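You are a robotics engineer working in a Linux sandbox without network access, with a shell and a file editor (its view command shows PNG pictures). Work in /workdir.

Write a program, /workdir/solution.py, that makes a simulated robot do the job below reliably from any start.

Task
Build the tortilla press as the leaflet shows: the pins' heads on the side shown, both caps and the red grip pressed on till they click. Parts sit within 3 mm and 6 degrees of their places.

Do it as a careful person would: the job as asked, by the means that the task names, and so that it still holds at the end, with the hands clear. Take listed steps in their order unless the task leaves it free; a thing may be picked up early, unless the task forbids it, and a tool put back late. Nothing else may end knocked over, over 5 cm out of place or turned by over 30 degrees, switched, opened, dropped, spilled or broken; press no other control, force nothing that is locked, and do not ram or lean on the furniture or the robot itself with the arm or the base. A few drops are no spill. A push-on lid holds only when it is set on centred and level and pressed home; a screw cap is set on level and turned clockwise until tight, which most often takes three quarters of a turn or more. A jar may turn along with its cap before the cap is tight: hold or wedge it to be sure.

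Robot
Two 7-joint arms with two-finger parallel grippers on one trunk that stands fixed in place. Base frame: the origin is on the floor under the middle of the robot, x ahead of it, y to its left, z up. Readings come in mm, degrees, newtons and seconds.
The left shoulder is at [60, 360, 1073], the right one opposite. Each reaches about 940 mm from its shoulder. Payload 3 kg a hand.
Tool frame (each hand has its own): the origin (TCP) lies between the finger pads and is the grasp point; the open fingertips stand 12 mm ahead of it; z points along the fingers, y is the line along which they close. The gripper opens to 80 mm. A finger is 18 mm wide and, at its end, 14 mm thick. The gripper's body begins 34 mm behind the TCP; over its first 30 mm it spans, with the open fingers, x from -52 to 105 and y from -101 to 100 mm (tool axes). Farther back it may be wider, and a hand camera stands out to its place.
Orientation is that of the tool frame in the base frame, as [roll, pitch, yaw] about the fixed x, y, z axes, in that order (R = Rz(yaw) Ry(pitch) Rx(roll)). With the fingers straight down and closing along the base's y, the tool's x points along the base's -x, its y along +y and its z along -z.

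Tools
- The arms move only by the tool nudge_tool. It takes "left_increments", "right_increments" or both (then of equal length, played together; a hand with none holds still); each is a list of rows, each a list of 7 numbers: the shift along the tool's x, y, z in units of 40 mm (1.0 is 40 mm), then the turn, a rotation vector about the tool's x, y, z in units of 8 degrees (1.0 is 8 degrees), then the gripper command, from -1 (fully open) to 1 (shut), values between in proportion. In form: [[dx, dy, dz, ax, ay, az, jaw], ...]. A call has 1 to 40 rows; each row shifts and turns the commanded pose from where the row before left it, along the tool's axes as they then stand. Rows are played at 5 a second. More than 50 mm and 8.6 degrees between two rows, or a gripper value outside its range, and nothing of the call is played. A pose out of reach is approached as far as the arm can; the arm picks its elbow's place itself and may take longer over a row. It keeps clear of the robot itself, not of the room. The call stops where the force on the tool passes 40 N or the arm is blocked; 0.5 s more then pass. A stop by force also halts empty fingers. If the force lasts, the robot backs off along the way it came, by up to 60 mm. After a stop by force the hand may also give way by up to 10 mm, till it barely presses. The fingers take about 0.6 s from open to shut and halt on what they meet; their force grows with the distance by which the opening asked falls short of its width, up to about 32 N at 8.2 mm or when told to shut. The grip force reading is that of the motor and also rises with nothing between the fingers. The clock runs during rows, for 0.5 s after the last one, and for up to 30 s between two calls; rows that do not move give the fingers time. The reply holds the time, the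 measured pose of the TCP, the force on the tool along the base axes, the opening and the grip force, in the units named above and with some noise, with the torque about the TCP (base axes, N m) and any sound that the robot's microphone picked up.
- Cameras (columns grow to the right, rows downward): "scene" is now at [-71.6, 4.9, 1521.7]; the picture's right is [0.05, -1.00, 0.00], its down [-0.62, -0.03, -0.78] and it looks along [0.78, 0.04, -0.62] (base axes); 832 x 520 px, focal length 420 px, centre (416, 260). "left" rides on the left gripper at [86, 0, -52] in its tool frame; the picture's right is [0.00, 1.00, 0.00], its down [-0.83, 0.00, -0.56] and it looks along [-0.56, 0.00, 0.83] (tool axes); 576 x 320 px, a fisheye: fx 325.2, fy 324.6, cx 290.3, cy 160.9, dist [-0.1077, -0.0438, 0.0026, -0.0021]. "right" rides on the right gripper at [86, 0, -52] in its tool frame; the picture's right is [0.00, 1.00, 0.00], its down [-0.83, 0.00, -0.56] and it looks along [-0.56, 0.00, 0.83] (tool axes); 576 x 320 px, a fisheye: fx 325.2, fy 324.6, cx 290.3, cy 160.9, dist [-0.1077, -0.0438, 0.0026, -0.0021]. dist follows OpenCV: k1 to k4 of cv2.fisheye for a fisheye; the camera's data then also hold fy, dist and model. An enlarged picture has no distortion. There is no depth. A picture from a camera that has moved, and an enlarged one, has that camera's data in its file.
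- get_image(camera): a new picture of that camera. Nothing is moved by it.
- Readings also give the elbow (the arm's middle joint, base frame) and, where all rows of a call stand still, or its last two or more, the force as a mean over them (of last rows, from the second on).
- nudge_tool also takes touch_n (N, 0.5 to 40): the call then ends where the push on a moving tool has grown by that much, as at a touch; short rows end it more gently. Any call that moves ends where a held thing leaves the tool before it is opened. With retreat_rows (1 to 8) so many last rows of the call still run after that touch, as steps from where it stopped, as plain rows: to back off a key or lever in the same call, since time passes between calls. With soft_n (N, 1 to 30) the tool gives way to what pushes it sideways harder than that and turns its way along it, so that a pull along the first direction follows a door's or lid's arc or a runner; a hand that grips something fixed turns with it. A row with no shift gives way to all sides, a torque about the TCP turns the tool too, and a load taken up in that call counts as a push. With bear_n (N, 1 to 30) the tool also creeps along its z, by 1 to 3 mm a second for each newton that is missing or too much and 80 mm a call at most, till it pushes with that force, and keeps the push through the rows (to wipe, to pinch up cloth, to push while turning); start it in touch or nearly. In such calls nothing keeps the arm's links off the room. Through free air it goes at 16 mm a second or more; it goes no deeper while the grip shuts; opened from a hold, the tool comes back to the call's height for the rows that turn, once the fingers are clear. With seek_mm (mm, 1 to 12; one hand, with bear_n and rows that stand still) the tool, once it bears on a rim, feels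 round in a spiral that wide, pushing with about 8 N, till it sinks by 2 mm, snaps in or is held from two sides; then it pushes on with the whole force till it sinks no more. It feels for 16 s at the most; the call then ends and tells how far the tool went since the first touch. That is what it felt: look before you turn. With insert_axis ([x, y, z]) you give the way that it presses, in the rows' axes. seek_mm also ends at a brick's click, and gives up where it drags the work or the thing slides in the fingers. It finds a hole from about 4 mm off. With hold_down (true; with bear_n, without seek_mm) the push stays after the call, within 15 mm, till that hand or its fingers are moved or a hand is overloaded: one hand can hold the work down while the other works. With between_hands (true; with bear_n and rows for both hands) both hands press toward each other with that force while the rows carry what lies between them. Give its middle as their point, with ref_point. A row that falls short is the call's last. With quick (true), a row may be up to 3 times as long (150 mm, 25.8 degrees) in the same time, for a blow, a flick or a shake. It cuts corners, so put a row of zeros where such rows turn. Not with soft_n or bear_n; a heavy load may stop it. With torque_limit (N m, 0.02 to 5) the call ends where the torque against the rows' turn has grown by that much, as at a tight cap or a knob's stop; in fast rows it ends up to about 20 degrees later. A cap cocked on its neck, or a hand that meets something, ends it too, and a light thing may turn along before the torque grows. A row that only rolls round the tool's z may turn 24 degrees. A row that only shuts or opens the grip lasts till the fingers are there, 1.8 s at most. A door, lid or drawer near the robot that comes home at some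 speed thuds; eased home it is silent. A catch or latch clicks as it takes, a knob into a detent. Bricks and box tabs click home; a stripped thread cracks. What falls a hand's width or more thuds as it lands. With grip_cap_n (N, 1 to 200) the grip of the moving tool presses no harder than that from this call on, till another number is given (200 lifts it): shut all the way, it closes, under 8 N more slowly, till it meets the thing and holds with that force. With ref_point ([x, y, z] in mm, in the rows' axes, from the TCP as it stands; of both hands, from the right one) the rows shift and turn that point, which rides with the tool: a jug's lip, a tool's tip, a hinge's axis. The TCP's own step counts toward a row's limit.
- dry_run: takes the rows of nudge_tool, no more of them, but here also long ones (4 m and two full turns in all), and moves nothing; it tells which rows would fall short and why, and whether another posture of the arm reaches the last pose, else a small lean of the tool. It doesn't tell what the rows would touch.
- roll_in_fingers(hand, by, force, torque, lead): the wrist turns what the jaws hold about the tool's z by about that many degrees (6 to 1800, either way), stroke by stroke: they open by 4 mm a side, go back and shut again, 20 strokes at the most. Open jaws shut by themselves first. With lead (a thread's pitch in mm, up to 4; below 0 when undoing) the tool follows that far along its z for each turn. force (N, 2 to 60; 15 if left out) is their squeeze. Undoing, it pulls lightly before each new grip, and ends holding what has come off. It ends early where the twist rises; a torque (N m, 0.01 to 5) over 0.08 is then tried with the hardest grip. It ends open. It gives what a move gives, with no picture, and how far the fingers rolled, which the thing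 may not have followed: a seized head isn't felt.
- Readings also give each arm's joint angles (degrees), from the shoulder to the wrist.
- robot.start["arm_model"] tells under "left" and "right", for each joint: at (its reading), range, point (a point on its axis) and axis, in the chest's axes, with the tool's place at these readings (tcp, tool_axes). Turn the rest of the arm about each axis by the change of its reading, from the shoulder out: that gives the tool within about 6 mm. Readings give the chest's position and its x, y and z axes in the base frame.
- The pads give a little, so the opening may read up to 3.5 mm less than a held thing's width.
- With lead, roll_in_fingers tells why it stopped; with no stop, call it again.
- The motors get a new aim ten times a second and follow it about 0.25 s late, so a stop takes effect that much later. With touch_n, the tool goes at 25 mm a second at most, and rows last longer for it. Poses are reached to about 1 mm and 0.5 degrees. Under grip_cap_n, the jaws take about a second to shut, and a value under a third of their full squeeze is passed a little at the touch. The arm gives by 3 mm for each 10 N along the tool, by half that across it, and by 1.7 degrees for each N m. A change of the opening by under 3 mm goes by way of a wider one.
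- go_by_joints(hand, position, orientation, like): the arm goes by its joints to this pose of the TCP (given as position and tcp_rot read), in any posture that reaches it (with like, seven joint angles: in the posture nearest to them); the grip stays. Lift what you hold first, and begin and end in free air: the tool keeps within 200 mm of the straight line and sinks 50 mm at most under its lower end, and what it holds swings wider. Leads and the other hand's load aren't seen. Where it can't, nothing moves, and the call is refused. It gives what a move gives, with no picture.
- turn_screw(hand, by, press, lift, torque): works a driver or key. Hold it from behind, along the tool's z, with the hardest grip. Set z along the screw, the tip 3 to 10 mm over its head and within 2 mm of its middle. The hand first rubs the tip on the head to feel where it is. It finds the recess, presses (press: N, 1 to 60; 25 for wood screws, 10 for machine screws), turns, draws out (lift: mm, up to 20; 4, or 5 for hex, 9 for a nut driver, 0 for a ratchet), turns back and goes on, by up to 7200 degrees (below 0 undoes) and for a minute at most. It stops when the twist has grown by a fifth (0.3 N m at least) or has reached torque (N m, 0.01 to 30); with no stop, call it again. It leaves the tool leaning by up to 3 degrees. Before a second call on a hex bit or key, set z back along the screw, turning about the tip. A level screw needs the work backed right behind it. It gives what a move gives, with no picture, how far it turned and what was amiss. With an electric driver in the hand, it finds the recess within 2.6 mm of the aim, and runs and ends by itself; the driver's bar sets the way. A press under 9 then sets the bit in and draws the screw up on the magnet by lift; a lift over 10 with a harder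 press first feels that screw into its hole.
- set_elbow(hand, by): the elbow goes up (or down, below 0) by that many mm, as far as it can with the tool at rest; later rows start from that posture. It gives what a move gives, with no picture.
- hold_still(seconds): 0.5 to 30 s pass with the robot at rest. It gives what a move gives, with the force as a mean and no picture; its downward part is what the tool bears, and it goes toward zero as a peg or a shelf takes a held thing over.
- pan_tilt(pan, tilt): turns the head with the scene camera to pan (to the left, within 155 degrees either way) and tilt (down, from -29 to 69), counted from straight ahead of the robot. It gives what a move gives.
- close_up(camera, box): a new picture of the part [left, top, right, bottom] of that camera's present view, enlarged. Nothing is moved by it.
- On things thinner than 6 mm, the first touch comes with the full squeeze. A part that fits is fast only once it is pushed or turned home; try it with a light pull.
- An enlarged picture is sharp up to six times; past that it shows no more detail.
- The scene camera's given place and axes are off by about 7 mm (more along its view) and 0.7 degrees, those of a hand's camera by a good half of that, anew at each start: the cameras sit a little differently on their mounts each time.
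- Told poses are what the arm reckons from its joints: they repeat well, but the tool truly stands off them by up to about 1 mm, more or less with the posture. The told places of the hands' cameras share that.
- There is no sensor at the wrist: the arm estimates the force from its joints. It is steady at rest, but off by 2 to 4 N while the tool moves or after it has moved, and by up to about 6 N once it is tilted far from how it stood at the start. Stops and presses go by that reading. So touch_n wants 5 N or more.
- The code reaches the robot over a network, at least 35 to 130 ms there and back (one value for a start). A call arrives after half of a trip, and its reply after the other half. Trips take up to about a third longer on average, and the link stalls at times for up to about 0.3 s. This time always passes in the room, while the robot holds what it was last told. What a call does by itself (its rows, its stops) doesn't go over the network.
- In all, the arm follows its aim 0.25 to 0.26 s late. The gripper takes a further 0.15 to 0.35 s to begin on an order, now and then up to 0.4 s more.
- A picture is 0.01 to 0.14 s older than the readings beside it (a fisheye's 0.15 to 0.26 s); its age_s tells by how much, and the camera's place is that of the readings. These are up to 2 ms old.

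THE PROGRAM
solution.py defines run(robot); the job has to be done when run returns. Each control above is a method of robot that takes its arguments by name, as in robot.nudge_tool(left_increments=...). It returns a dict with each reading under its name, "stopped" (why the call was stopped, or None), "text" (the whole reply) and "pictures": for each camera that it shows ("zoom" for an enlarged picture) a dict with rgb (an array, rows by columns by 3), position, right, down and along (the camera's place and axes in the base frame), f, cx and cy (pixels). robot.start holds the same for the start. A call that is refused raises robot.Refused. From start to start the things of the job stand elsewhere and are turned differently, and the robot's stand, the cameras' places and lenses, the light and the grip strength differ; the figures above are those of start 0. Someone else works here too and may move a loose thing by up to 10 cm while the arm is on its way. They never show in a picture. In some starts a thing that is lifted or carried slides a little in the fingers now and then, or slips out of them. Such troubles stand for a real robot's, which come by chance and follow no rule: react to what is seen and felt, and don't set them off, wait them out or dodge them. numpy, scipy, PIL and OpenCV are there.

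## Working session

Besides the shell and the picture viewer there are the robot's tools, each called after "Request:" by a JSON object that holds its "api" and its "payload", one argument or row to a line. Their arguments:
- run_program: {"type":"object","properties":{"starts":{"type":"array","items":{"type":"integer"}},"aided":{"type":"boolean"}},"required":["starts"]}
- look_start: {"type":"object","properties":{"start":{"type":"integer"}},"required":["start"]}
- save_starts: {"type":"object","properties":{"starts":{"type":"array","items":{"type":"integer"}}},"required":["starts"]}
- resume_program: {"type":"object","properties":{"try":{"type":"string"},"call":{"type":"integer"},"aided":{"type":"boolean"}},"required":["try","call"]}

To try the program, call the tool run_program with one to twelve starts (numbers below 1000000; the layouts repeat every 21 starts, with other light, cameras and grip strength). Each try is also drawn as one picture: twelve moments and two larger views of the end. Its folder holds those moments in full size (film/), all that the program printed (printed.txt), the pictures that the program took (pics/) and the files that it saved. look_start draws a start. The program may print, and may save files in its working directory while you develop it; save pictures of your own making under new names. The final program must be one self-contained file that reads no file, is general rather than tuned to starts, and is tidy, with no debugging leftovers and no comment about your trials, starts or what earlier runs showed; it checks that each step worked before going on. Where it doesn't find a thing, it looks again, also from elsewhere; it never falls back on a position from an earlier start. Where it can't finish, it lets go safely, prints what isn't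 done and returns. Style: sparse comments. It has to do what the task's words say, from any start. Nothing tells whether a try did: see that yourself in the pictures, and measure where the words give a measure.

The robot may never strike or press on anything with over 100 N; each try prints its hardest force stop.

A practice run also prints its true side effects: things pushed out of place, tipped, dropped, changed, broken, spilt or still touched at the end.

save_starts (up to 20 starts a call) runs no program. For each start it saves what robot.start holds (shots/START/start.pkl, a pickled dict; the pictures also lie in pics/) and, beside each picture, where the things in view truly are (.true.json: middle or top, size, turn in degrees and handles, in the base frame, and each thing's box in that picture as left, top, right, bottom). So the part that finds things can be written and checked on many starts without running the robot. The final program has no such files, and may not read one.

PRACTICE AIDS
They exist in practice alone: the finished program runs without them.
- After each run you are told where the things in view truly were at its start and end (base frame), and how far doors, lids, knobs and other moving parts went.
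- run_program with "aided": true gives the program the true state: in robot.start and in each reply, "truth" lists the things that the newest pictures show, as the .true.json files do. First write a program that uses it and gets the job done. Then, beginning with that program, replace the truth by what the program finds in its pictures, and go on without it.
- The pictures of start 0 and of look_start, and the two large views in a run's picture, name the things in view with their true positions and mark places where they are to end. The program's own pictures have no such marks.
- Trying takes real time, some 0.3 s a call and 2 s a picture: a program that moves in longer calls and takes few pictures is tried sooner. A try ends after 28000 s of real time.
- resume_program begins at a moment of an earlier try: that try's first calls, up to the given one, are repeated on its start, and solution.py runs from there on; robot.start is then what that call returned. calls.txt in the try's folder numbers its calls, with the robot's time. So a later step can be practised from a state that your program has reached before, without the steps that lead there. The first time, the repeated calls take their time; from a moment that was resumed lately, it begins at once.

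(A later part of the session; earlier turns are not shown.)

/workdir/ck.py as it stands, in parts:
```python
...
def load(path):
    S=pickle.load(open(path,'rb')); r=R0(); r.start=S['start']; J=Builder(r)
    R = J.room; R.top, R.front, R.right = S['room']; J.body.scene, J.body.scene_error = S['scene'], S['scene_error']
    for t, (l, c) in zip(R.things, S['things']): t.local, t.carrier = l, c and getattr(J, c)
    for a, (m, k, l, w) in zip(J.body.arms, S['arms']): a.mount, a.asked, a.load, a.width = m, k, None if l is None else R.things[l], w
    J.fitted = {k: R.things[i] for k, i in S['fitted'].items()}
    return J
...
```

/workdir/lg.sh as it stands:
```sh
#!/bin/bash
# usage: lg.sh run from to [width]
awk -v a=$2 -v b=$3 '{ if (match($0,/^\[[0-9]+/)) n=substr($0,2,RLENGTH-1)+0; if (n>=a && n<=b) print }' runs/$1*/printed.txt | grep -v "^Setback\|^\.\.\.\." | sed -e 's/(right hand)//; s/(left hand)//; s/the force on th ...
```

```bash
cd /workdir; for s in 27 32 24 39 22 28; do echo == $s; grep -B8 "SETBACK the base met" runs/021_start$s/printed.txt | grep -v "match\|inspect" | sed -e 's/  */ /g' | cut -c1-190; grep "40 N\|passed" runs/021_start$s/printed.txt | cut -c1-200 | head -3; done
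```

```text
== 27
[71 158s] -> [647. -24.7 915.4] 24.8 err [ 0.2 -0.6 1.6] yaw -0 tilt 0
[75 166s] -> [648.2 -23.4 916.5] 25.1 err [1. 0.5 2.7] yaw 0 tilt 0
[77 171s] nudge 12 {'touch_n': 8} r [549.2 -69.4 980.1] F[0.9 1.8 3.5] w78.1 
[80 176s] nudge 15 {'touch_n': 28} r [539. -41.5 979.8] F[ 0.7 -1.2 0.6] w66.2 stopped in row 8 (right hand): the force on the tool passed its limit 
[80 176s] let_go right
[82 180s] SETBACK the base met something
--
[93 191s] STEP low pin cpu 15
[93 191s] slide_base 0 0
[96 194s] -> [643.3 -10.2 916.4] 15.1 err [1. 0.6 2.6] yaw 0 tilt 0
[98 200s] nudge 12 {'touch_n': 8} r [538.1 -39.2 979.9] F[0.3 1.3 1.9] w78.2 
[101 204s] nudge 10 {'touch_n': 28} r [534.1 -29.5 979.9] F[-3.1 7.4 3.4] w65.9 stopped in row 3 (right hand): the force on the tool changed by as muc
[101 204s] let_go right
[103 208s] SETBACK the base met something
[80 176s]   nudge 15 {'touch_n': 28} r [539.  -41.5 979.8] F[ 0.7 -1.2  0.6] w66.2 stopped in row 8 (right hand): the force on the tool passed its limit 
== 32
[189 373s]   nudge 3  r [567.7  -2.5 929.1] F[-0.7  0.7  0.4] w26.2 stopped in row 1 (right hand): the force on the tool passed its limit 
== 24
[47 90s] STEP low pin cpu 11
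[47 90s] slide_base 0 129.83784266790042
[50 93s] -> [797.5 83.1 915.2] 2.1 err [ 0.4 -0. 1.4] yaw 0 tilt 0
[52 98s] nudge 12 {'touch_n': 8} l [688.7 79.3 979.5] F[ 0.1 -0.7 -0.9] w79.9 
[55 104s] nudge 35 {'touch_n': 28} l [662.4 88.1 979.5] F[-6.9 -1. 2.9] w65.9 stopped in row 7 (left hand): the force on the tool passed its limit a
[55 104s] let_go left
[57 108s] SETBACK the base met something
[55 104s]   nudge 35 {'touch_n': 28} l [662.4  88.1 979.5] F[-6.9 -1.   2.9] w65.9 stopped in row 7 (left hand): the force on the tool passed its limit a
== 39
[12 12s] STEP plate cpu 8
[12 12s] slide_base 2.6645352591003757e-15 -22.295962916053014
[15 19s] -> [809.3 -22.2 916.3] -6.1 err [ 1.2 -1.1 2.5] yaw -0 tilt 0
[17 24s] nudge 13 {'touch_n': 8} r [700.6 -10.3 980.9] F[0.5 0.2 1.2] w80.0 
[20 31s] nudge 36 {'touch_n': 28} r [640.7 -15. 980.8] F[-5.2 -1.9 3.1] w65.9 stopped in row 14 (right hand): the force on the tool changed by as mu
[20 31s] let_go right
[22 35s] SETBACK the base met something
--
[126 227s] slide_base 0 25.2078846285211
[128 232s] go_by_joints
[132 240s] -> [751.4 -23. 916. ] -4.1 err [ 0.4 -0.9 2.2] yaw -0 tilt 0
[134 245s] nudge 13 {'touch_n': 8} r [642.8 -15.9 979.6] F[ 2.1 -0.8 0.5] w78.1 
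[137 252s] nudge 34 {'touch_n': 28} r [567.4 -20.7 979.8] F[-8.7 -3.7 1.4] w65.9 stopped in row 17 (right hand): the force on the tool changed by as mu
[137 252s] let_go right
[139 257s] SETBACK the base met something
--
[150 268s] STEP low pin cpu 22
[150 268s] slide_base 0 25.2078846285211
[154 277s] -> [678.1 -24.5 915.7] -1.1 err [1.2 0.4 1.9] yaw -0 tilt 0
[156 282s] nudge 13 {'touch_n': 8} l [569.4 -22.6 979.4] F[-0.5 1.8 2.5] w80.0 
[159 286s] nudge 15 {'touch_n': 28} l [567.4 -21. 980.1] F[ 1.8 -1. -0.7] w65.6 stopped in row 3 (left hand): the force on the tool passed its limit a
[159 286s] let_go left
[161 291s] SETBACK the base met something
[159 286s]   nudge 15 {'touch_n': 28} l [567.4 -21.  980.1] F[ 1.8 -1.  -0.7] w65.6 stopped in row 3 (left hand): the force on the tool passed its limit a
== 22
[59 108s] STEP low pin cpu 13
[59 108s] slide_base 0 0
[63 118s] -> [747.5 -75.4 916.6] 3.8 err [1.1 0.4 2.8] yaw -0 tilt 0
[65 124s] nudge 13 {'touch_n': 8} r [637.4 -83.4 979.8] F[-0.4 -0.6 2. ] w80.0 
[68 129s] nudge 26 {'touch_n': 28} r [619.1 -73.5 979.7] F[-3.4 1.2 1.2] w66.0 stopped in row 6 (right hand): the force on the tool passed its limit 
[68 129s] let_go right
[70 133s] SETBACK the base met something
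[68 129s]   nudge 26 {'touch_n': 28} r [619.1 -73.5 979.7] F[-3.4  1.2  1.2] w66.0 stopped in row 6 (right hand): the force on the tool passed its limit 
== 28
[44 84s] STEP low pin cpu 9
[44 84s] slide_base 0 67.13524233569288
[47 90s] -> [797.4 14.4 917.1] -0.3 err [ 1.1 -0.7 3.3] yaw 1 tilt 0
[49 96s] nudge 13 {'touch_n': 8} l [687.6 14.4 980.7] F[ 2.9 -0.8 1.7] w79.9 
[52 104s] nudge 40 {'touch_n': 28} l [590.6 14.8 980.6] F[ 0.9 -2. 1.1] w66.0 stopped in row 22 (left hand): the force on the tool passed its limit 
[52 104s] let_go left
[54 108s] SETBACK the base met something
[52 104s]   nudge 40 {'touch_n': 28} l [590.6  14.8 980.6] F[ 0.9 -2.   1.1] w66.0 stopped in row 22 (left hand): the force on the tool passed its limit 
```

View /workdir/runs/021_start39/film.png

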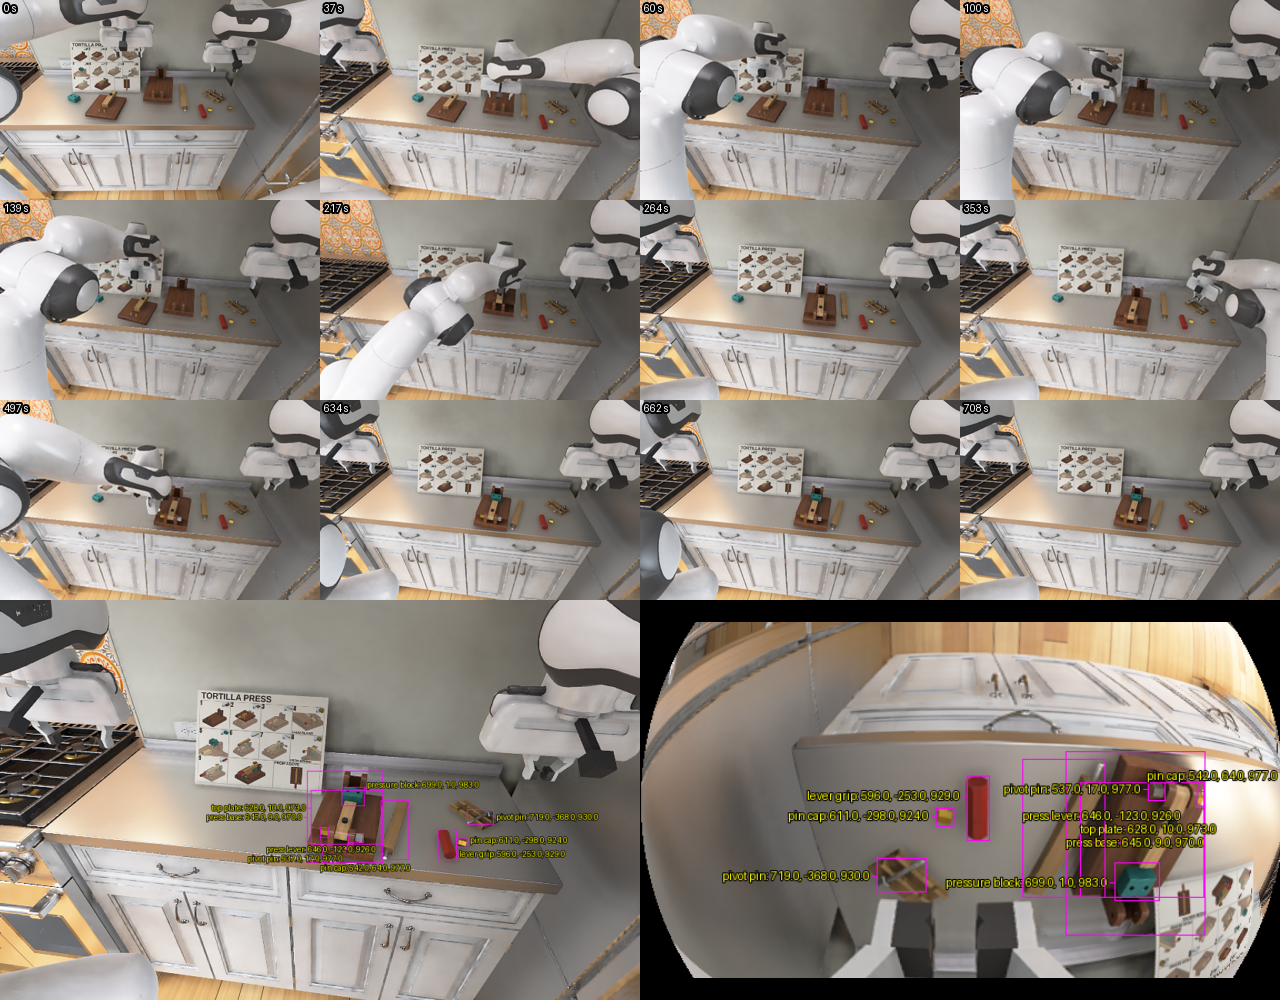

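```bash
cd /workdir; sed -n 48,56p runs/021_start28/calls.txt | cut -c1-600; grep "^\[52 " runs/021_start28/printed.txt | cut -c1-900; grep "^\[189 " runs/021_start32/printed.txt | cut -c1-600;  ./lg.sh 021_start32 185 191 200; cat > /tmp/a.py <<'EOF'
import pickle,numpy as np
np.set_printoptions(precision=1, suppress=True, linewidth=200)
for s in (27,24,39,22,28,32):
    m,M=pickle.load(open(f'/workdir/runs/021_start{s}/moves.pkl','rb'))
    for n,b,k,a,st in M:
        if st and ('limit' in st or k.get('touch_n')==28):
            i=0 if 'left_increments' in k else 1
            print(s,n,st[:260]); print('    ',b[i][0],a[i][0],np.array(k[['left','right'][i]+'_increments'][2])*[40,40,40,8,8,8,1])
EOF
python3 /tmp/a.py
```

```text
48 92.7 s nudge_tool
49 95.9 s nudge_tool
50 97.8 s nudge_tool
51 99.5 s nudge_tool
52 104.5 s nudge_tool
53 105.9 s nudge_tool
54 108.5 s nudge_tool
55 109.7 s nudge_tool
56 112.2 s nudge_tool
[52 104s]   nudge 40 {'touch_n': 28} l [590.6  14.8 980.6] F[ 0.9 -2.   1.1] w66.0 stopped in row 22 (left hand): the force on the tool passed its limit 
[52 104s] let_go left
[189 373s]   nudge 3  r [567.7  -2.5 929.1] F[-0.7  0.7  0.4] w26.2 stopped in row 1 (right hand): the force on the tool passed its limit 
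[185 362s] holds cap w 21.1 [-2.8 0. 5. ] joints [ 33.4 36.3 -24.3 88.5 3. 56.3 82. ]
[185 362s] put_down right
[186 362s] fit look_in_hand cap [186] 0.98 moved [-0.9 -0.1 -0.4] [-0.3 0.1 0.2]
[186 362s] fit look_in_hand cap [186] 0.85 moved [ 1.2 -0.1 -0.2] [-0.3 -1.7 0.2]
[186 362s] fit look_in_hand cap [186] 0.48 moved [-1.1 0.1 1.4] [-0.2 -1.4 0.1]
[188 372s] nudge 16 t6 r [568.5 -2.9 929.2] F[-1.9 0.6 1.6] w21.1 
[188 372s] let_go right
[189 373s] nudge 3 r [567.7 -2.5 929.1] F[-0.7 0.7 0.4] w26.2 stopped in row 1 : the force on the tool passed its limit 
[190 375s] pick left cap
27 80 stopped in row 8 (right hand): the force on the tool passed its limit at 40 N (the readings are from after the stop); the commanded pose is now the measured one
     [ 32.6   9.5  -1.9 120.5   0.   49.9   5.6] [ 34.9  10.6  -1.3 119.1   0.3  50.4  18.6] [-0.4  5.6  0.   0.   0.   1.9  1. ]
27 101 stopped in row 3 (right hand): the force on the tool changed by as much as was asked; the commanded pose now lies on the row's line, as far along as the tool got
     [ 30.1  10.6   3.8 119.   -0.7  50.3  19.5] [ 31.   11.1   4.  118.4  -1.   50.6  23.7] [-0.1  4.9  0.   0.   0.   1.9  1. ]
24 55 stopped in row 7 (left hand): the force on the tool passed its limit at 40 N (the readings are from after the stop); the commanded pose is now the measured one
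     [15.  30.  11.1 90.4 -6.8 60.5 30. ] [14.2 25.  11.6 98.3 -5.8 57.5 29.6] [4.6 1.7 0.  0.  0.  0.1 1. ]
39 20 stopped in row 14 (right hand): the force on the tool changed by as much as was asked; the commanded pose now lies on the row's line, as far along as the tool got
     [ 17.1  38.7  15.9  76.8 -10.8  66.   40.5] [15.9 28.1 17.5 94.3 -9.5 59.2 40.3] [ 4.9 -0.8  0.   0.   0.  -0.2  1. ]
39 137 stopped in row 17 (right hand): the force on the tool changed by as much as was asked; the commanded pose now lies on the row's line, as far along as the tool got
     [ 15.   28.7  18.6  93.5 -10.1  59.8  40.8] [ 14.3  17.   20.8 111.3  -7.5  52.5  40.3] [ 4.9 -0.6  0.   0.   0.  -0.2  1. ]
39 159 stopped in row 3 (left hand): the force on the tool passed its limit at 40 N (the readings are from after the stop); the commanded pose is now the measured one
     [  3.2  25.4  37.8 103.9 -18.1  57.3  47.1] [  2.9  24.8  38.  104.7 -18.   56.8  46.8] [ 2.9  3.7  0.   0.   0.  -0.1  1. ]
22 68 stopped in row 6 (right hand): the force on the tool passed its limit at 40 N (the readings are from after the stop); the commanded pose is now the measured one
     [  8.4  22.   19.1 103.9  -8.3  55.4  27.4] [  9.3  20.   19.4 106.9  -8.   54.3  30.1] [4.2 2.9 0.  0.  0.  0.2 1. ]
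28 52 stopped in row 22 (left hand): the force on the tool passed its limit at 40 N (the readings are from after the stop); the commanded pose is now the measured one
     [36.2 35.2 -9.6 81.6  5.6 63.8 25.4] [ 40.8  19.9  -8.5 105.7   3.7  54.6  30.4] [ 4.9 -0.1  0.   0.   0.  -0.   1. ]
32 82 stopped in row 40 (left hand): the held thing left the tool; the commanded pose is now the measured one
     [  6.1   2.   16.9 127.6  -1.   50.5  58.2] [ -1.7  14.3  14.6 111.5  -4.3  54.7 -25.9] [-3.   2.6  0.   0.   0.   1.9 -0.3]
32 98 stopped in row 5 (left hand): the held thing left the tool; the commanded pose is now the measured one
     [ -1.   34.8  22.   82.1 -13.4  65.5 -84.2] [ -0.7  36.6  23.3  79.4 -14.6  66.9 -91.5] [-2.8  2.2  0.   0.   0.   2.  -0.3]
32 189 stopped in row 1 (right hand): the force on the tool passed its limit at 40 N (the readings are from after the stop); the commanded pose is now the measured one
     [ 31.5  18.4   3.4 120.1   1.7  30.3 -11.8] [ 31.5  18.3   3.5 120.2   1.9  30.2 -11.9] [ 0.   0.   0.  -0.  -0.   0.   0.2]
```

```bash
cd /workdir; for s in 38 33 23 27 29 32 24 25 39 35 22 28; do echo == $s; grep -A1 "straighten" runs/021_start$s/printed.txt | grep nudge | sed -e 's/  */ /g' | cut -c1-120;  grep "error block\|error plate\|error lever\|error grip" runs/021_start$s/printed.txt | awk '{k=$4; c[k]++; L[k]=$0; if(c[k]==1) print} END{for(k in L) if(c[k]>1) print "last",L[k]}' | sed -e 's/  */ /g; s/\] [0-9.]* err/] err/; s/yaw.*|//; s/yaw.*//' | cut -c1-120; done
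```

```text
== 38
[66 114s] error plate True [1.4 0.8 0.5] err [-0.8 0. -0.1]  base err [-0.5 0.7 1. ] 
[185 349s] error block True [ 1.9 -0.7 0.4] err [0.3 0.4 0.7]  base err [-0.4 0.1 1.6] 
[217 403s] error lever True [0.8 0.5 0.6] err [ 0.2 -0.1 0.3]  base err [-0.9 -0.2 0.9] 
[346 650s] error grip True [ 0.2 -0.2 -0.2] err [ 0.6 -0.6 0.3]  base err [ 0.3 -0.8 1.2] 
last [352 659s] error block True [ 0.3 -0.3 1.1] err [-1.5 1.8 -0. ]  base err [-0.7 1.2 0.5] 
last [352 659s] error plate True [ 1.8 0.2 -0.8] err [-0.6 1. -1.8]  base err [-0.7 1.2 0.5] 
last [352 659s] error lever True [0.8 0.8 1.2] err [-0.4 1.3 0.6]  base err [-0.7 1.2 0.5] 
last [352 659s] error grip True [ 1. -0.3 0.2] err [ 0.4 -0.4 0.2]  base err [-0.7 1.2 0.5] 
== 33
[166 343s] nudge 2 {'touch_n': 6} l [702.6 170.6 985.4] F[-2.2 -2. 2.1] w55.6 
[34 64s] error plate True [ 0.7 -0.3 0.4] err [0.4 0.3 0.2]  base err [ 0.4 -0.5 1.5] 
[169 347s] error block True [ 1.1 -0.5 0.3] err [-0.1 -0.4 0.9]  base err [-0.1 0.2 2.2] 
[194 397s] error lever True [-1.1 -0.4 1.7] err [ 0.6 -0.4 2.1]  base err [ 1.3 -0.2 1.6] 
last [239 449s] error block True [-0.4 -0.5 1.7] err [-0.3 -0.9 2.3]  base err [ 1.2 -0.3 1.8] 
last [239 449s] error plate True [ 0.4 -0.7 -0.2] err [ 0.9 -0.7 -0. ]  base err [ 1.2 -0.3 1.8] 
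last [239 449s] error lever True [-1. -0. 1.4] err [0.4 0.1 2. ]  base err [ 1.2 -0.3 1.8] 
== 23
[196 364s] nudge 6 {'touch_n': 6} l [702. 110.2 984.6] F[-1.8 -1.9 2.3] w55.8 
[340 652s] nudge 6 {'touch_n': 6} r [ 491.6 106. 1011.7] F[-2.7 0.5 0.5] w27.3 
[55 96s] error plate True [0.8 0.5 0.5] err [ 0.7 -0.5 0.5]  base err [0.9 0.2 1.6] 
[199 368s] error block True [ 1.5 -1.1 0.2] err [ 0.5 -0.4 0.5]  base err [0.1 0.1 1.4] 
[229 420s] error lever True [-1.5 0.3 1.4] err [-0.6 0.4 1.6]  base err [1.6 0.4 1.4] 
[343 656s] error grip True [ 0.1 0.3 -0.2] err [0.3 0.4 0.8]  base err [1.4 0.1 2.4] 
last [348 664s] error block True [ 0.9 -0.8 1.3] err [-1.4 -0.7 0.9]  base err [-1.4 -0.4 1.5] 
last [348 664s] error plate True [ 1.9 -1. -0.1] err [-1.2 -0.8 -0.1]  base err [-1.4 -0.4 1.5] 
last [348 664s] error lever True [0.8 0.6 2.1] err [-1.9 0. 2.5]  base err [-1.4 -0.4 1.5] 
last [348 664s] error grip True [1.7 0.1 0.7] err [-0.5 -0.1 2.2]  base err [-1.4 -0.4 1.5] 
== 27
[387 751s] nudge 2 {'touch_n': 6} r [ 483.4 -1.2 1013.1] F[-0.9 0. -2.3] w27.4 
[37 70s] error plate True [ 1. -0.6 0.3] err [ 0.5 0.7 -0.1]  base err [-0.2 0.4 1.1] 
[219 422s] error block True [ 0.8 -0.3 0.1] err [ 0.1 -0.3 0.9]  base err [-0.5 -0.3 2.1] 
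[243 471s] error lever True [-0.2 -0.1 -0.1] err [ 1.1 -0. 0.5]  base err [ 1.1 -0.4 1.8] 
[390 756s] error grip True [-0. 0.4 -0.2] err [0.9 0. 0.5]  base err [ 1. -0.5 2.1] 
last [395 763s] error block True [ 1.4 -0.4 0.5] err [-2.3 -1.8 2.3]  base err [-3.5 -1.6 2.9] 
last [395 763s] error plate True [ 0.1 -0.5 -1.5] err [-4.2 -1.8 -0.3]  base err [-3.5 -1.6 2.9] 
last [395 763s] error lever True [-0. 0.1 0.5] err [-4.5 -0.9 2.1]  base err [-3.5 -1.6 2.9] 
last [395 763s] error grip False [4.5 0.2 0.2] err [ 0.7 -0.3 1. ]  base err [-3.5 -1.6 2.9] 
== 29
[38 66s] error plate True [-0.3 0.2 0.3] err [-0.1 -0.9 0.7]  base err [-0.9 -0.7 2. ] 
[206 391s] error block True [ 1.2 -1.1 0.3] err [-0.8 -0.7 1.4]  base err [-0.7 -0.4 2.5] 
[238 447s] error lever True [-0. 0.5 1.4] err [ 0.8 -0.4 1.5]  base err [1.5 0.3 1.4] 
[341 652s] error grip True [ 0. 0.3 -0.3] err [0.4 0. 0.6]  base err [1.6 0.3 2.3] 
last [346 659s] error block True [-0.1 -0.6 1.5] err [-1.5 -1.4 2.1]  base err [ 0. -1.7 2.1] 
last [346 659s] error plate True [ 0.8 -0.6 -0.1] err [ 0.1 -2.2 0.4]  base err [ 0. -1.7 2.1] 
last [346 659s] error lever True [-0.5 0.6 3.1] err [-2.1 -1.2 4. ]  base err [ 0. -1.7 2.1] 
last [346 659s] error grip True [0.6 0.4 0. ] err [-0.7 -0.6 1.2]  base err [ 0. -1.7 2.1] 
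== 32
[245 484s] nudge 5 {'touch_n': 6} l [692.8 155.1 985.4] F[-1.2 -1.6 3. ] w55.7 
[45 93s] error plate True [-1.3 -0.7 -0.1] err [-0.6 -0.4 0.2]  base err [-0.6 0.1 2. ] 
[248 488s] error block True [ 0.7 -0.8 0.4] err [-0.2 0.3 1.1]  base err [-0.8 -0.4 2.3] 
[276 538s] error lever True [-1. -0. 1.1] err [0.4 0.3 1.6]  base err [1.1 0.1 1.7] 
last [321 588s] error block True [-0.8 -0.6 1.4] err [-0.4 0.4 1.9]  base err [ 0.6 -0.4 1.8] 
last [321 588s] error plate True [-0.5 0.6 -0.5] err [ 0.3 1.1 -0.3]  base err [ 0.6 -0.4 1.8] 
last [321 588s] error lever True [-1.4 0.5 2.4] err [-0.6 0.3 3. ]  base err [ 0.6 -0.4 1.8] 
== 24
[212 382s] nudge 2 {'touch_n': 6} l [704.4 126.1 985.5] F[-0.3 -2.3 2.6] w55.6 
[47 90s] error plate True [-1.1 -0.1 0.3] err [ 0.1 -0.2 -0. ]  base err [ 0. -0.4 1.2] 
[215 387s] error block True [ 0.6 -1. 0.3] err [-0.3 0.2 0.5]  base err [-0.9 -0.4 1.8] 
[242 440s] error lever True [-1.1 0.1 1.4] err [-0.4 -0.5 1.3]  base err [-0.8 -0.7 1. ] 
last [287 493s] error block True [-0.8 -1.3 1. ] err [-0.7 0.2 0.9]  base err [ 0.2 -0.2 1.3] 
last [287 493s] error plate True [ 1. -0.8 -0.2] err [ 0.4 0.1 -0.5]  base err [ 0.2 -0.2 1.3] 
last [287 493s] error lever True [-0.9 0.2 1.4] err [0.6 0.1 1.5]  base err [ 0.2 -0.2 1.3] 
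== 25
[197 370s] nudge 2 {'touch_n': 6} l [752.6 110.7 986.1] F[ 2.4 -4. 0.1] w55.7 
[62 108s] error plate True [-0.9 -0.3 -0.1] err [-0.5 0.6 0.3]  base err [ 0.2 -0.1 2.1] 
[200 374s] error block True [ 0.5 -1. 0.2] err [0.3 0. 0.8]  base err [-1.1 0.1 2.2] 
[229 427s] error lever True [-0.8 0.5 1.2] err [-0.5 0.1 2.5]  base err [-0.1 0.5 2.5] 
[356 673s] error grip True [ 0.1 0.8 -0. ] err [0.3 0.1 1.7]  base err [0.3 0.5 2.8] 
last [361 681s] error block True [-1.6 -0.5 1.4] err [-0.6 0.3 2. ]  base err [ 0.1 -0.1 2. ] 
last [361 681s] error plate True [ 0.5 0.1 -0.1] err [-0.2 0.4 0.2]  base err [ 0.1 -0.1 2. ] 
last [361 681s] error lever True [-0.1 1.2 1.7] err [-0.7 0.3 2.4]  base err [ 0.1 -0.1 2. ] 
last [361 681s] error grip True [0.5 1.2 0. ] err [0.5 0. 0.9]  base err [ 0.1 -0.1 2. ] 
== 39
[325 593s] nudge 6 {'touch_n': 6} l [698.3 1. 986.4] F[-1.5 -1.1 4.5] w55.7 
[126 227s] error plate True [ 1.2 -1.6 0.3] err [0.2 0.3 0.5]  base err [-0.1 -0.3 1.8] 
[328 597s] error block True [ 1.4 -1.9 0.6] err [ 0.3 -0.3 1.4]  base err [-0.5 -0.4 2.3] 
last [391 699s] error block True [ 0.4 -1.5 0.9] err [0.3 1.1 0.7]  base err [0.5 0.5 1.3] 
last [391 699s] error plate True [ 0.6 -0.1 -0.8] err [ 0.3 1.3 -1.1]  base err [0.5 0.5 1.3] 
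== 35
[163 327s] nudge 6 {'touch_n': 6} l [699.6 63.5 985.1] F[ 2.9 -3.8 2.9] w55.8 
[47 94s] error plate True [-1.3 -0.9 0.3] err [-0.4 -0.1 -0.8]  base err [-0.5 -0.4 0.5] 
[166 331s] error block True [-0.1 -1.5 0.2] err [-0.2 0.6 0. ]  base err [-0.9 -0.4 1.3] 
[190 380s] error lever True [-0.8 0.5 1. ] err [-0.5 0.4 0.6]  base err [-0.1 -0.1 0.8] 
[312 616s] error grip True [0.2 0.1 0.1] err [-0.3 0.7 0.2]  base err [-0. 0.2 0.7] 
last [317 624s] error block True [-1.6 -1.4 1.1] err [-0.6 1.2 0.7]  base err [0.1 0.3 1.1] 
last [317 624s] error plate True [-0. -1.6 -0.2] err [ 0.5 0.3 -0.7]  base err [0.1 0.3 1.1] 
last [317 624s] error lever True [-0.4 0.8 2.2] err [-1.9 1.2 2.1]  base err [0.1 0.3 1.1] 
last [317 624s] error grip True [0.7 0. 0. ] err [0.2 0.9 0.3]  base err [0.1 0.3 1.1] 
== 22
[59 108s] error plate True [ 1.5 0.2 -0.7] err [-1.6 0.3 -0.5]  base err [-1.3 0.2 1.8] 
[198 368s] error block True [ 0.8 -0.7 0.4] err [0.2 0.4 0.8]  base err [-0.4 -0.6 2. ] 
[225 418s] error lever True [-0.5 -0.2 -0. ] err [0.3 0.3 0.6]  base err [1.5 0.1 1.8] 
last [274 476s] error block True [-0.9 -1.3 1.3] err [0. 0.9 2.3]  base err [1.2 0.3 2.1] 
last [274 476s] error plate True [ 0.3 -1. 0. ] err [ 0.7 -0. 0.5]  base err [1.2 0.3 2.1] 
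last [274 476s] error lever True [-0.6 -0.5 1.2] err [-0.3 0.3 2.1]  base err [1.2 0.3 2.1] 
== 28
[393 743s] nudge 2 {'touch_n': 6} r [ 487.6 69.2 1012.3] F[-2.4 0.5 0.7] w27.2 
[44 84s] error plate True [1.1 0.2 0.1] err [-1.8 -0.9 0.7]  base err [-0. -1.2 2.2] 
[240 469s] error block True [1.5 0. 0.4] err [ 0.2 -1.3 1.8]  base err [-0.2 -1.3 2.8] 
[269 522s] error lever True [-0.2 -1. 1.2] err [0.6 0.5 1.2]  base err [ 0.5 -0.1 1.2] 
[396 747s] error grip True [0.5 0. 0.1] err [0.3 0.3 0.7]  base err [0.7 0.7 2.1] 
last [401 755s] error block True [0.1 0.1 2.1] err [-0.4 -0.3 3.1]  base err [ 0.7 -0.5 2.3] 
last [401 755s] error plate True [ 1.9 0.9 -0.1] err [ 0.9 -0.4 0.7]  base err [ 0.7 -0.5 2.3] 
last [401 755s] error lever False [-0.9 0.5 4.1] err [-1.8 -0.2 5.2]  base err [ 0.7 -0.5 2.3] 
last [401 755s] error grip True [0.8 0.3 0.9] err [ 0.7 -0.3 1.9]  base err [ 0.7 -0.5 2.3] 
```

```bash
cd /workdir; ./lg.sh 021_start28 76 160 170 | grep -v "measure\|fit refit\|error\|^\[[0-9]* [0-9]*s\] \(leaflet\|base\|plate\|block\|lever\|grip\|cap\) " | head -90
```

```text
[76 145s] locate_base 25
[77 148s] inspect left base 25 0.7
[78 148s] match base 0.78 [ 1.3 -3.6 -0.7] [ 0. 0.1 -1.9]
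[80 148s] -> [643. 59. 916.2] -3.2 err [ 0.9 -0.9 2.4] yaw -0 tilt 0
[80 148s] pick right pin
[82 162s] inspect right pin 14
[83 162s] match pin 0.75 [ 6.6 -2.5 -0.2] [-0.5 -2.5 3.3]
[83 162s] -> [ 839. -270.5 933.9] 80.0 err [ 0.9 -1.8 3.9] yaw 2 tilt 90
[84 169s] inspect right pin 5
[85 169s] match pin 0.73 [-5.2 1.5 -0.7] [ 0.3 0.9 -5. ]
[85 169s] -> [ 833.8 -269. 933.2] 75.0 err [-4.3 -0.3 3.2] yaw -3 tilt 90
[88 181s] nudge 11 t8 r [ 823.9 -307.7 951.6] F[1.1 0.5 1.1] w29.2 
[90 184s] SETBACK the fingers did not close on the pin
[90 184s] free_hands
[90 184s] let_go right
[93 194s] overview
[97 194s] top 916.4 front 500.0 right -460.0
[97 194s] rest [ 806.5 -263.8 918.8] 79 
[97 194s] pin [ 833.8 -269. 933.2] 75 err [-2.3 7.7 3.2] yaw -3 tilt 90
[97 194s] pin [ 830.9 -275.6 934. ] 77 err [-5.2 1.1 4. ] yaw -1 tilt 90
[97 194s] review
[97 194s] locate_base 25
[98 200s] inspect left base 25 0.7
[99 200s] match base 0.79 [ 0.9 0.7 -0.3] [0.2 0.1 0.1]
[101 200s] -> [643.2 59.5 916.3] -3.2 err [ 1.1 -0.5 2.5] yaw -0 tilt 0
[101 200s] STEP low pin cpu 17
[101 200s] slide_base 0 67.13524233569288
[101 200s] pick right pin
[103 208s] inspect right pin 14
[104 208s] match pin 0.69 [ 1. -9.4 -1.2] [ 2.6 -0.3 3.2]
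[104 208s] -> [ 834.8 -278.4 932. ] 78.2 err [-1.3 -1.8 2. ] yaw 0 tilt 90
[105 211s] inspect right pin 5
[106 211s] match pin 0.65 [-1.9 -0. 0.7] [0.2 0.2 3.2]
[106 211s] -> [ 832.9 -278.4 932.8] 81.4 err [-3.2 -1.8 2.8] yaw 3 tilt 90
[106 211s] holds pin w 79.9 [ 832.9 -278.4 932.8] joints [ 3.6 46.1 -3.5 65.1 9.2 67.3 -80.3]
[106 211s] pick right pin
[107 219s] inspect right pin 14
[108 219s] match pin 0.75 [ 3. -1.1 -1.8] [ 0.9 -1.2 0.7]
[108 219s] -> [ 833.9 -276.7 932.2] 77.9 err [-2.2 -0. 2.2] yaw -0 tilt 90
[109 224s] inspect right pin 5
[110 224s] match pin 0.85 [ 1.8 -0.7 -0.9] [1.6 0. 0.2]
[110 224s] -> [ 835.7 -277.4 931.3] 78.1 err [-0.4 -0.7 1.3] yaw 0 tilt 90
[113 230s] nudge 11 t8 r [ 827.4 -318.6 936.9] F[0.2 0.3 1.2] w33.3 
[116 235s] holds pin w 20.7 [-42. -0. 5.5] joints [ 5.9 48.7 -4.6 61.4 3.7 70.1 -76.5]
[116 235s] put_down right
[117 235s] fit look_in_hand pin [117] 0.94 moved [-0.4 -0. 0.4] [-0.4 1.1 -0.2]
[117 235s] fit look_in_hand pin [117] 0.94 moved [ 2.1 -0. -0.9] [-0.5 1. -0.2]
[117 235s] fit look_in_hand pin [117] 0.65 moved [ 0.9 -0.1 -1. ] [ 0.7 -0.9 -0.1]
[119 246s] nudge 17 t6 r [ 569.8 -207.8 931.2] F[0.3 0.4 1.9] w20.7 
[119 246s] let_go right
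[121 250s] pick right pin
[122 257s] inspect right pin 14
[123 257s] match pin 0.19 [18.1 20.6 0. ] [-0.5 1.2 9.3]
[123 257s] SETBACK the pin is not where it was
[123 257s] free_hands
[123 257s] let_go right
[126 264s] overview
[130 264s] top 916.4 front 500.0 right -460.0
[130 264s] rest [ 806.5 -263.8 918.8] 79 
[130 264s] pin [ 777.8 -257. 933.8] 77 err [-5.3 0.7 3.9] yaw 29 tilt 90
[130 264s] pin [ 570. -250. 923.8] -90 err [0. 1.3 1.8] yaw 0 tilt 94
[130 264s] review
[130 264s] locate_base 25
[131 270s] inspect left base 25 0.7
[132 270s] match base 0.80 [ 0.9 0.3 -0.6] [0.1 0.1 0.1]
[134 270s] -> [643.7 59.2 916.2] -3.2 err [ 1.4 -0.8 2.4] yaw -0 tilt 0
[134 270s] STEP low pin cpu 24
[134 270s] slide_base 0 67.13524233569288
[134 270s] pick right pin
[136 278s] inspect right pin 14
[137 278s] match pin 0.83 [ 4.4 -2.1 -3. ] [ 1.9 -1. 1.6]
[137 278s] -> [ 782.2 -259.1 930.8] 78.7 err [-0.9 -1.4 0.8] yaw 31 tilt 90
[138 280s] inspect right pin 5
[139 280s] match pin 0.87 [0.7 1.1 0. ] [ 0.4 -0.1 0.1]
[139 280s] -> [ 782.9 -258. 930.9] 78.8 err [-0.2 -0.4 0.9] yaw 31 tilt 90
[143 287s] nudge 11 t8 r [ 774.6 -300.2 937.6] F[0.7 0.2 0.7] w33.3 
[146 292s] holds pin w 20.7 [-42. -0. 11.3] joints [ 11.8 35.7 -10.6 84.5 13.8 59.5 -82.4]
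[146 292s] slide_in right low pin -2.5 -7
[147 298s] sight right low pin
[149 298s] fit sight base [149] 0.89 moved [1.7 0.1 0.2] [-0.1 0. 0.1]
[149 298s] fit look_in_hand pin [148, 149] 0.90 moved [-0.7 0.3 0.3] [-0.1 0.1 -0.6]
[149 298s] fit look_in_hand pin [148, 149] 0.55 moved [-1. 0.2 1.6] [ 0.2 0.7 -0.4]
[149 298s] fit look_in_hand pin [148, 149] 0.30 moved [-1.8 -1.3 -0.5] [ 2.4 -0.8 0. ]
[149 298s] in base [-92.8 -1.5 -1.1] r[-7.6 -0.1 0.6] err [-0.1 -0.4 0.6] yaw -3 tilt 90 | base err [-0.3 0.5 2.8] yaw -0 tilt 0
[150 300s] sight right low pin
[152 300s] fit sight base [152] 0.88 moved [1.3 0. 0.2] [-0.1 -0. 0.1]
[152 300s] fit look_in_hand pin [151, 152] 0.91 moved [-0. 0. 0.] [ 0.1 -0. -0.1]
[152 300s] fit look_in_hand pin [151, 152] 0.91 moved [-0. 0. 0.] [ 0.1 -0. -0.1]
[152 300s] fit look_in_hand pin [151, 152] 0.53 moved [ 0.1 -0. 0.6] [ 0.3 -0.4 -0. ]
[152 300s] in base [-83.6 0.1 -0.1] r[-7.7 0.4 0.2] err [-0.1 -0.3 0.7] yaw 2 tilt 90 | base err [-0.3 0.2 2.8] yaw -0 tilt 0
```

```bash
cd /workdir; ./lg.sh 021_start39 270 345 170 | grep -v "measure\|fit refit\|error\|^\[[0-9]* [0-9]*s\] \(leaflet\|base\|plate\|pin\|rest\|grip\|cap\) " | head -90
```

```text
[270 485s] nudge 11 t7 l [540.5 68.3 986.1] F[0.1 4.7 1. ] w20.5 stopped in row 11 : TOUCHc heard: snap
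[273 492s] let_go left base 70
[276 496s] STEP block cpu 29
[276 496s] pick left block
[277 504s] inspect left block 14
[278 504s] match block 0.86 [-0.4 0. -1.3] [-0. 0. 0.5]
[278 504s] -> [703.8 480.3 930.2] -25.4 err [-0.2 0.3 0.2] yaw 1 tilt 0
[279 506s] inspect left block 5
[280 506s] match block 0.90 [ 0.2 -0. 0.5] [-0. -0.1 0.4]
[280 506s] -> [703.9 480.3 930.7] -25.0 err [-0.1 0.3 0.7] yaw 1 tilt 0
[283 511s] nudge 11 t8 l [703.7 480.7 932.1] F[-0.8 1.1 3.3] w72.0 
[286 516s] holds block w 55.4 [-0. -0. 1.5] joints [ -3. 25.6 -8.5 101.1 4.1 53.7 -38.2]
[286 516s] slide_in left block 1.5 -2.5
[288 527s] sight left block
[290 527s] fit sight base [290] 0.80 moved [-0.9 -0.4 0.1] [-0.1 0. 0.3]
[291 527s] fit look_in_hand block [291, 289, 290] 0.26 moved [ 4.8 0.4 -2. ] [0. 0. 0.2]
[291 527s] fit look_in_hand block [291, 289, 290] 0.38 moved [-4.2 0.5 0.4] [-0. -1.9 -0.1]
[291 527s] fit look_in_hand block [291, 289, 290] 0.38 moved [-1.8 1.1 0.7] [ 0. -0.7 -0.3]
[291 527s] SETBACK the block is not seen in the hand
[291 527s] free_hands
[292 529s] put_down left
[293 529s] fit look_in_hand block [293] 0.20 moved [-0.8 -0.2 0.1] [ 0. -0.5 0. ]
[293 529s] fit look_in_hand block [293] 0.28 moved [-0.9 0.1 0.1] [ 0. -0.6 -0.3]
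[293 529s] fit look_in_hand block [293] 0.35 moved [ 2.3 -0.4 -1.6] [ 0. 0.7 -0.2]
[295 539s] nudge 19 t6 l [697.7 150. 949.7] F[-1.6 0.8 1.9] w55.4 stopped in row 5 : TOUCHch
[295 539s] let_go left
[297 543s] let_go left
[300 552s] overview
[304 552s] top 914.9 front 502.0 right -504.0
[304 552s] block [697. 150. 929.9] -90 err [-1. 1. -0.1] yaw 0 tilt 0
[304 552s] lever [ 726.6 -166.8 926.1] -3 err [-1.4 -0.8 0.1] yaw -0 tilt 90
[304 552s] review
[304 552s] locate_base 25
[305 557s] inspect left base 25 0.7
[306 557s] match base 0.76 [ 1.7 0.9 -0.4] [0. 0.2 0. ]
[308 557s] -> [645.4 9. 915.5] -6.2 err [ 0.3 -0.1 1.7] yaw -0 tilt 0
[308 557s] STEP block cpu 32
[308 557s] pick left block
[309 565s] inspect left block 14
[310 565s] match block 0.91 [ 0.8 -0.8 0.5] [ 0. -0.1 0.2]
[310 565s] -> [697.8 149.2 930.5] -89.8 err [-0.2 0.2 0.5] yaw 0 tilt 0
[311 567s] inspect left block 5
[312 567s] match block 0.91 [-0.4 -0.2 0.3] [-0.1 0.1 -0. ]
[312 567s] -> [697.4 149. 930.7] -89.9 err [-0.6 -0. 0.7] yaw 0 tilt 0
[315 572s] nudge 11 t8 l [697.3 148.9 933.6] F[0.4 1.7 2.6] w72.3 
[318 578s] holds block w 55.7 [0.1 0. 2.7] joints [ 2.9 29.4 18.1 96.3 -10.7 56.5 -65. ]
[318 578s] slide_in left block 1.5 -2.5
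[319 585s] sight left block
[321 585s] fit sight base [321] 0.80 moved [-0.9 -0.5 0. ] [-0.1 0.1 0.3]
[322 585s] fit look_in_hand block [322, 320, 321] 0.82 moved [-0.5 0.2 0.4] [-0. -0. -0.2]
[322 585s] fit look_in_hand block [322, 320, 321] 0.82 moved [ 0.8 0.2 -0.9] [-0. -0. -0.2]
[322 585s] fit look_in_hand block [322, 320, 321] 0.37 moved [0.8 0.6 1. ] [ 0. 0.1 -0. ]
[322 585s] in base [ 0.8 -2.7 27.9] r[ 0.1 -0.1 179.1] err [-0.6 -0.6 0.3] yaw 0 tilt 0 | base err [-0.7 -0.2 1.8] yaw -0 tilt 0
[324 591s] nudge 17 t8 l [698.3 0.9 986.4] F[-1.6 1.1 3.6] w55.7 
[324 591s] straighten left block
[325 593s] nudge 6 t6 l [698.3 1. 986.4] F[-1.5 -1.1 4.5] w55.7 
[325 593s] let_go left base 70
[328 597s] STEP lever cpu 33
[328 597s] pick right lever
[330 609s] inspect right lever 14
[331 609s] match lever 0.92 [1.2 0.1 0.4] [-0. 0. 0.]
[332 609s] -> [ 727.9 -166.7 926.7] -3.0 err [-0.1 -0.7 0.7] yaw 0 tilt 90
[333 612s] inspect right lever 5
[334 612s] match lever 0.91 [0.9 0.2 0.1] [-0. 0.1 -0.1]
[335 612s] -> [ 728.1 -166.5 927. ] -3.0 err [ 0.1 -0.5 1. ] yaw -0 tilt 90
[338 618s] nudge 11 t8 r [ 723.3 -165.6 938.5] F[ 1. -0.7 0.7] w48.0 
[341 623s] holds lever w 31.7 [-4.8 -0.1 11.5] joints [ 6.9 31.4 11.3 91.2 -6.8 57.9 23.1]
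[341 623s] slide_in right lever 1.5 -2.5
[342 626s] nudge 27 r [ 626.2 -142.5 1043.6] F[0.3 1. 0. ] w0.0 stopped in row 14 : the held thing left the tool; the comm
[342 626s] free_hands
[342 626s] SETBACK the lever has slipped out of the hand
[342 626s] let_go right
[345 634s] overview
```

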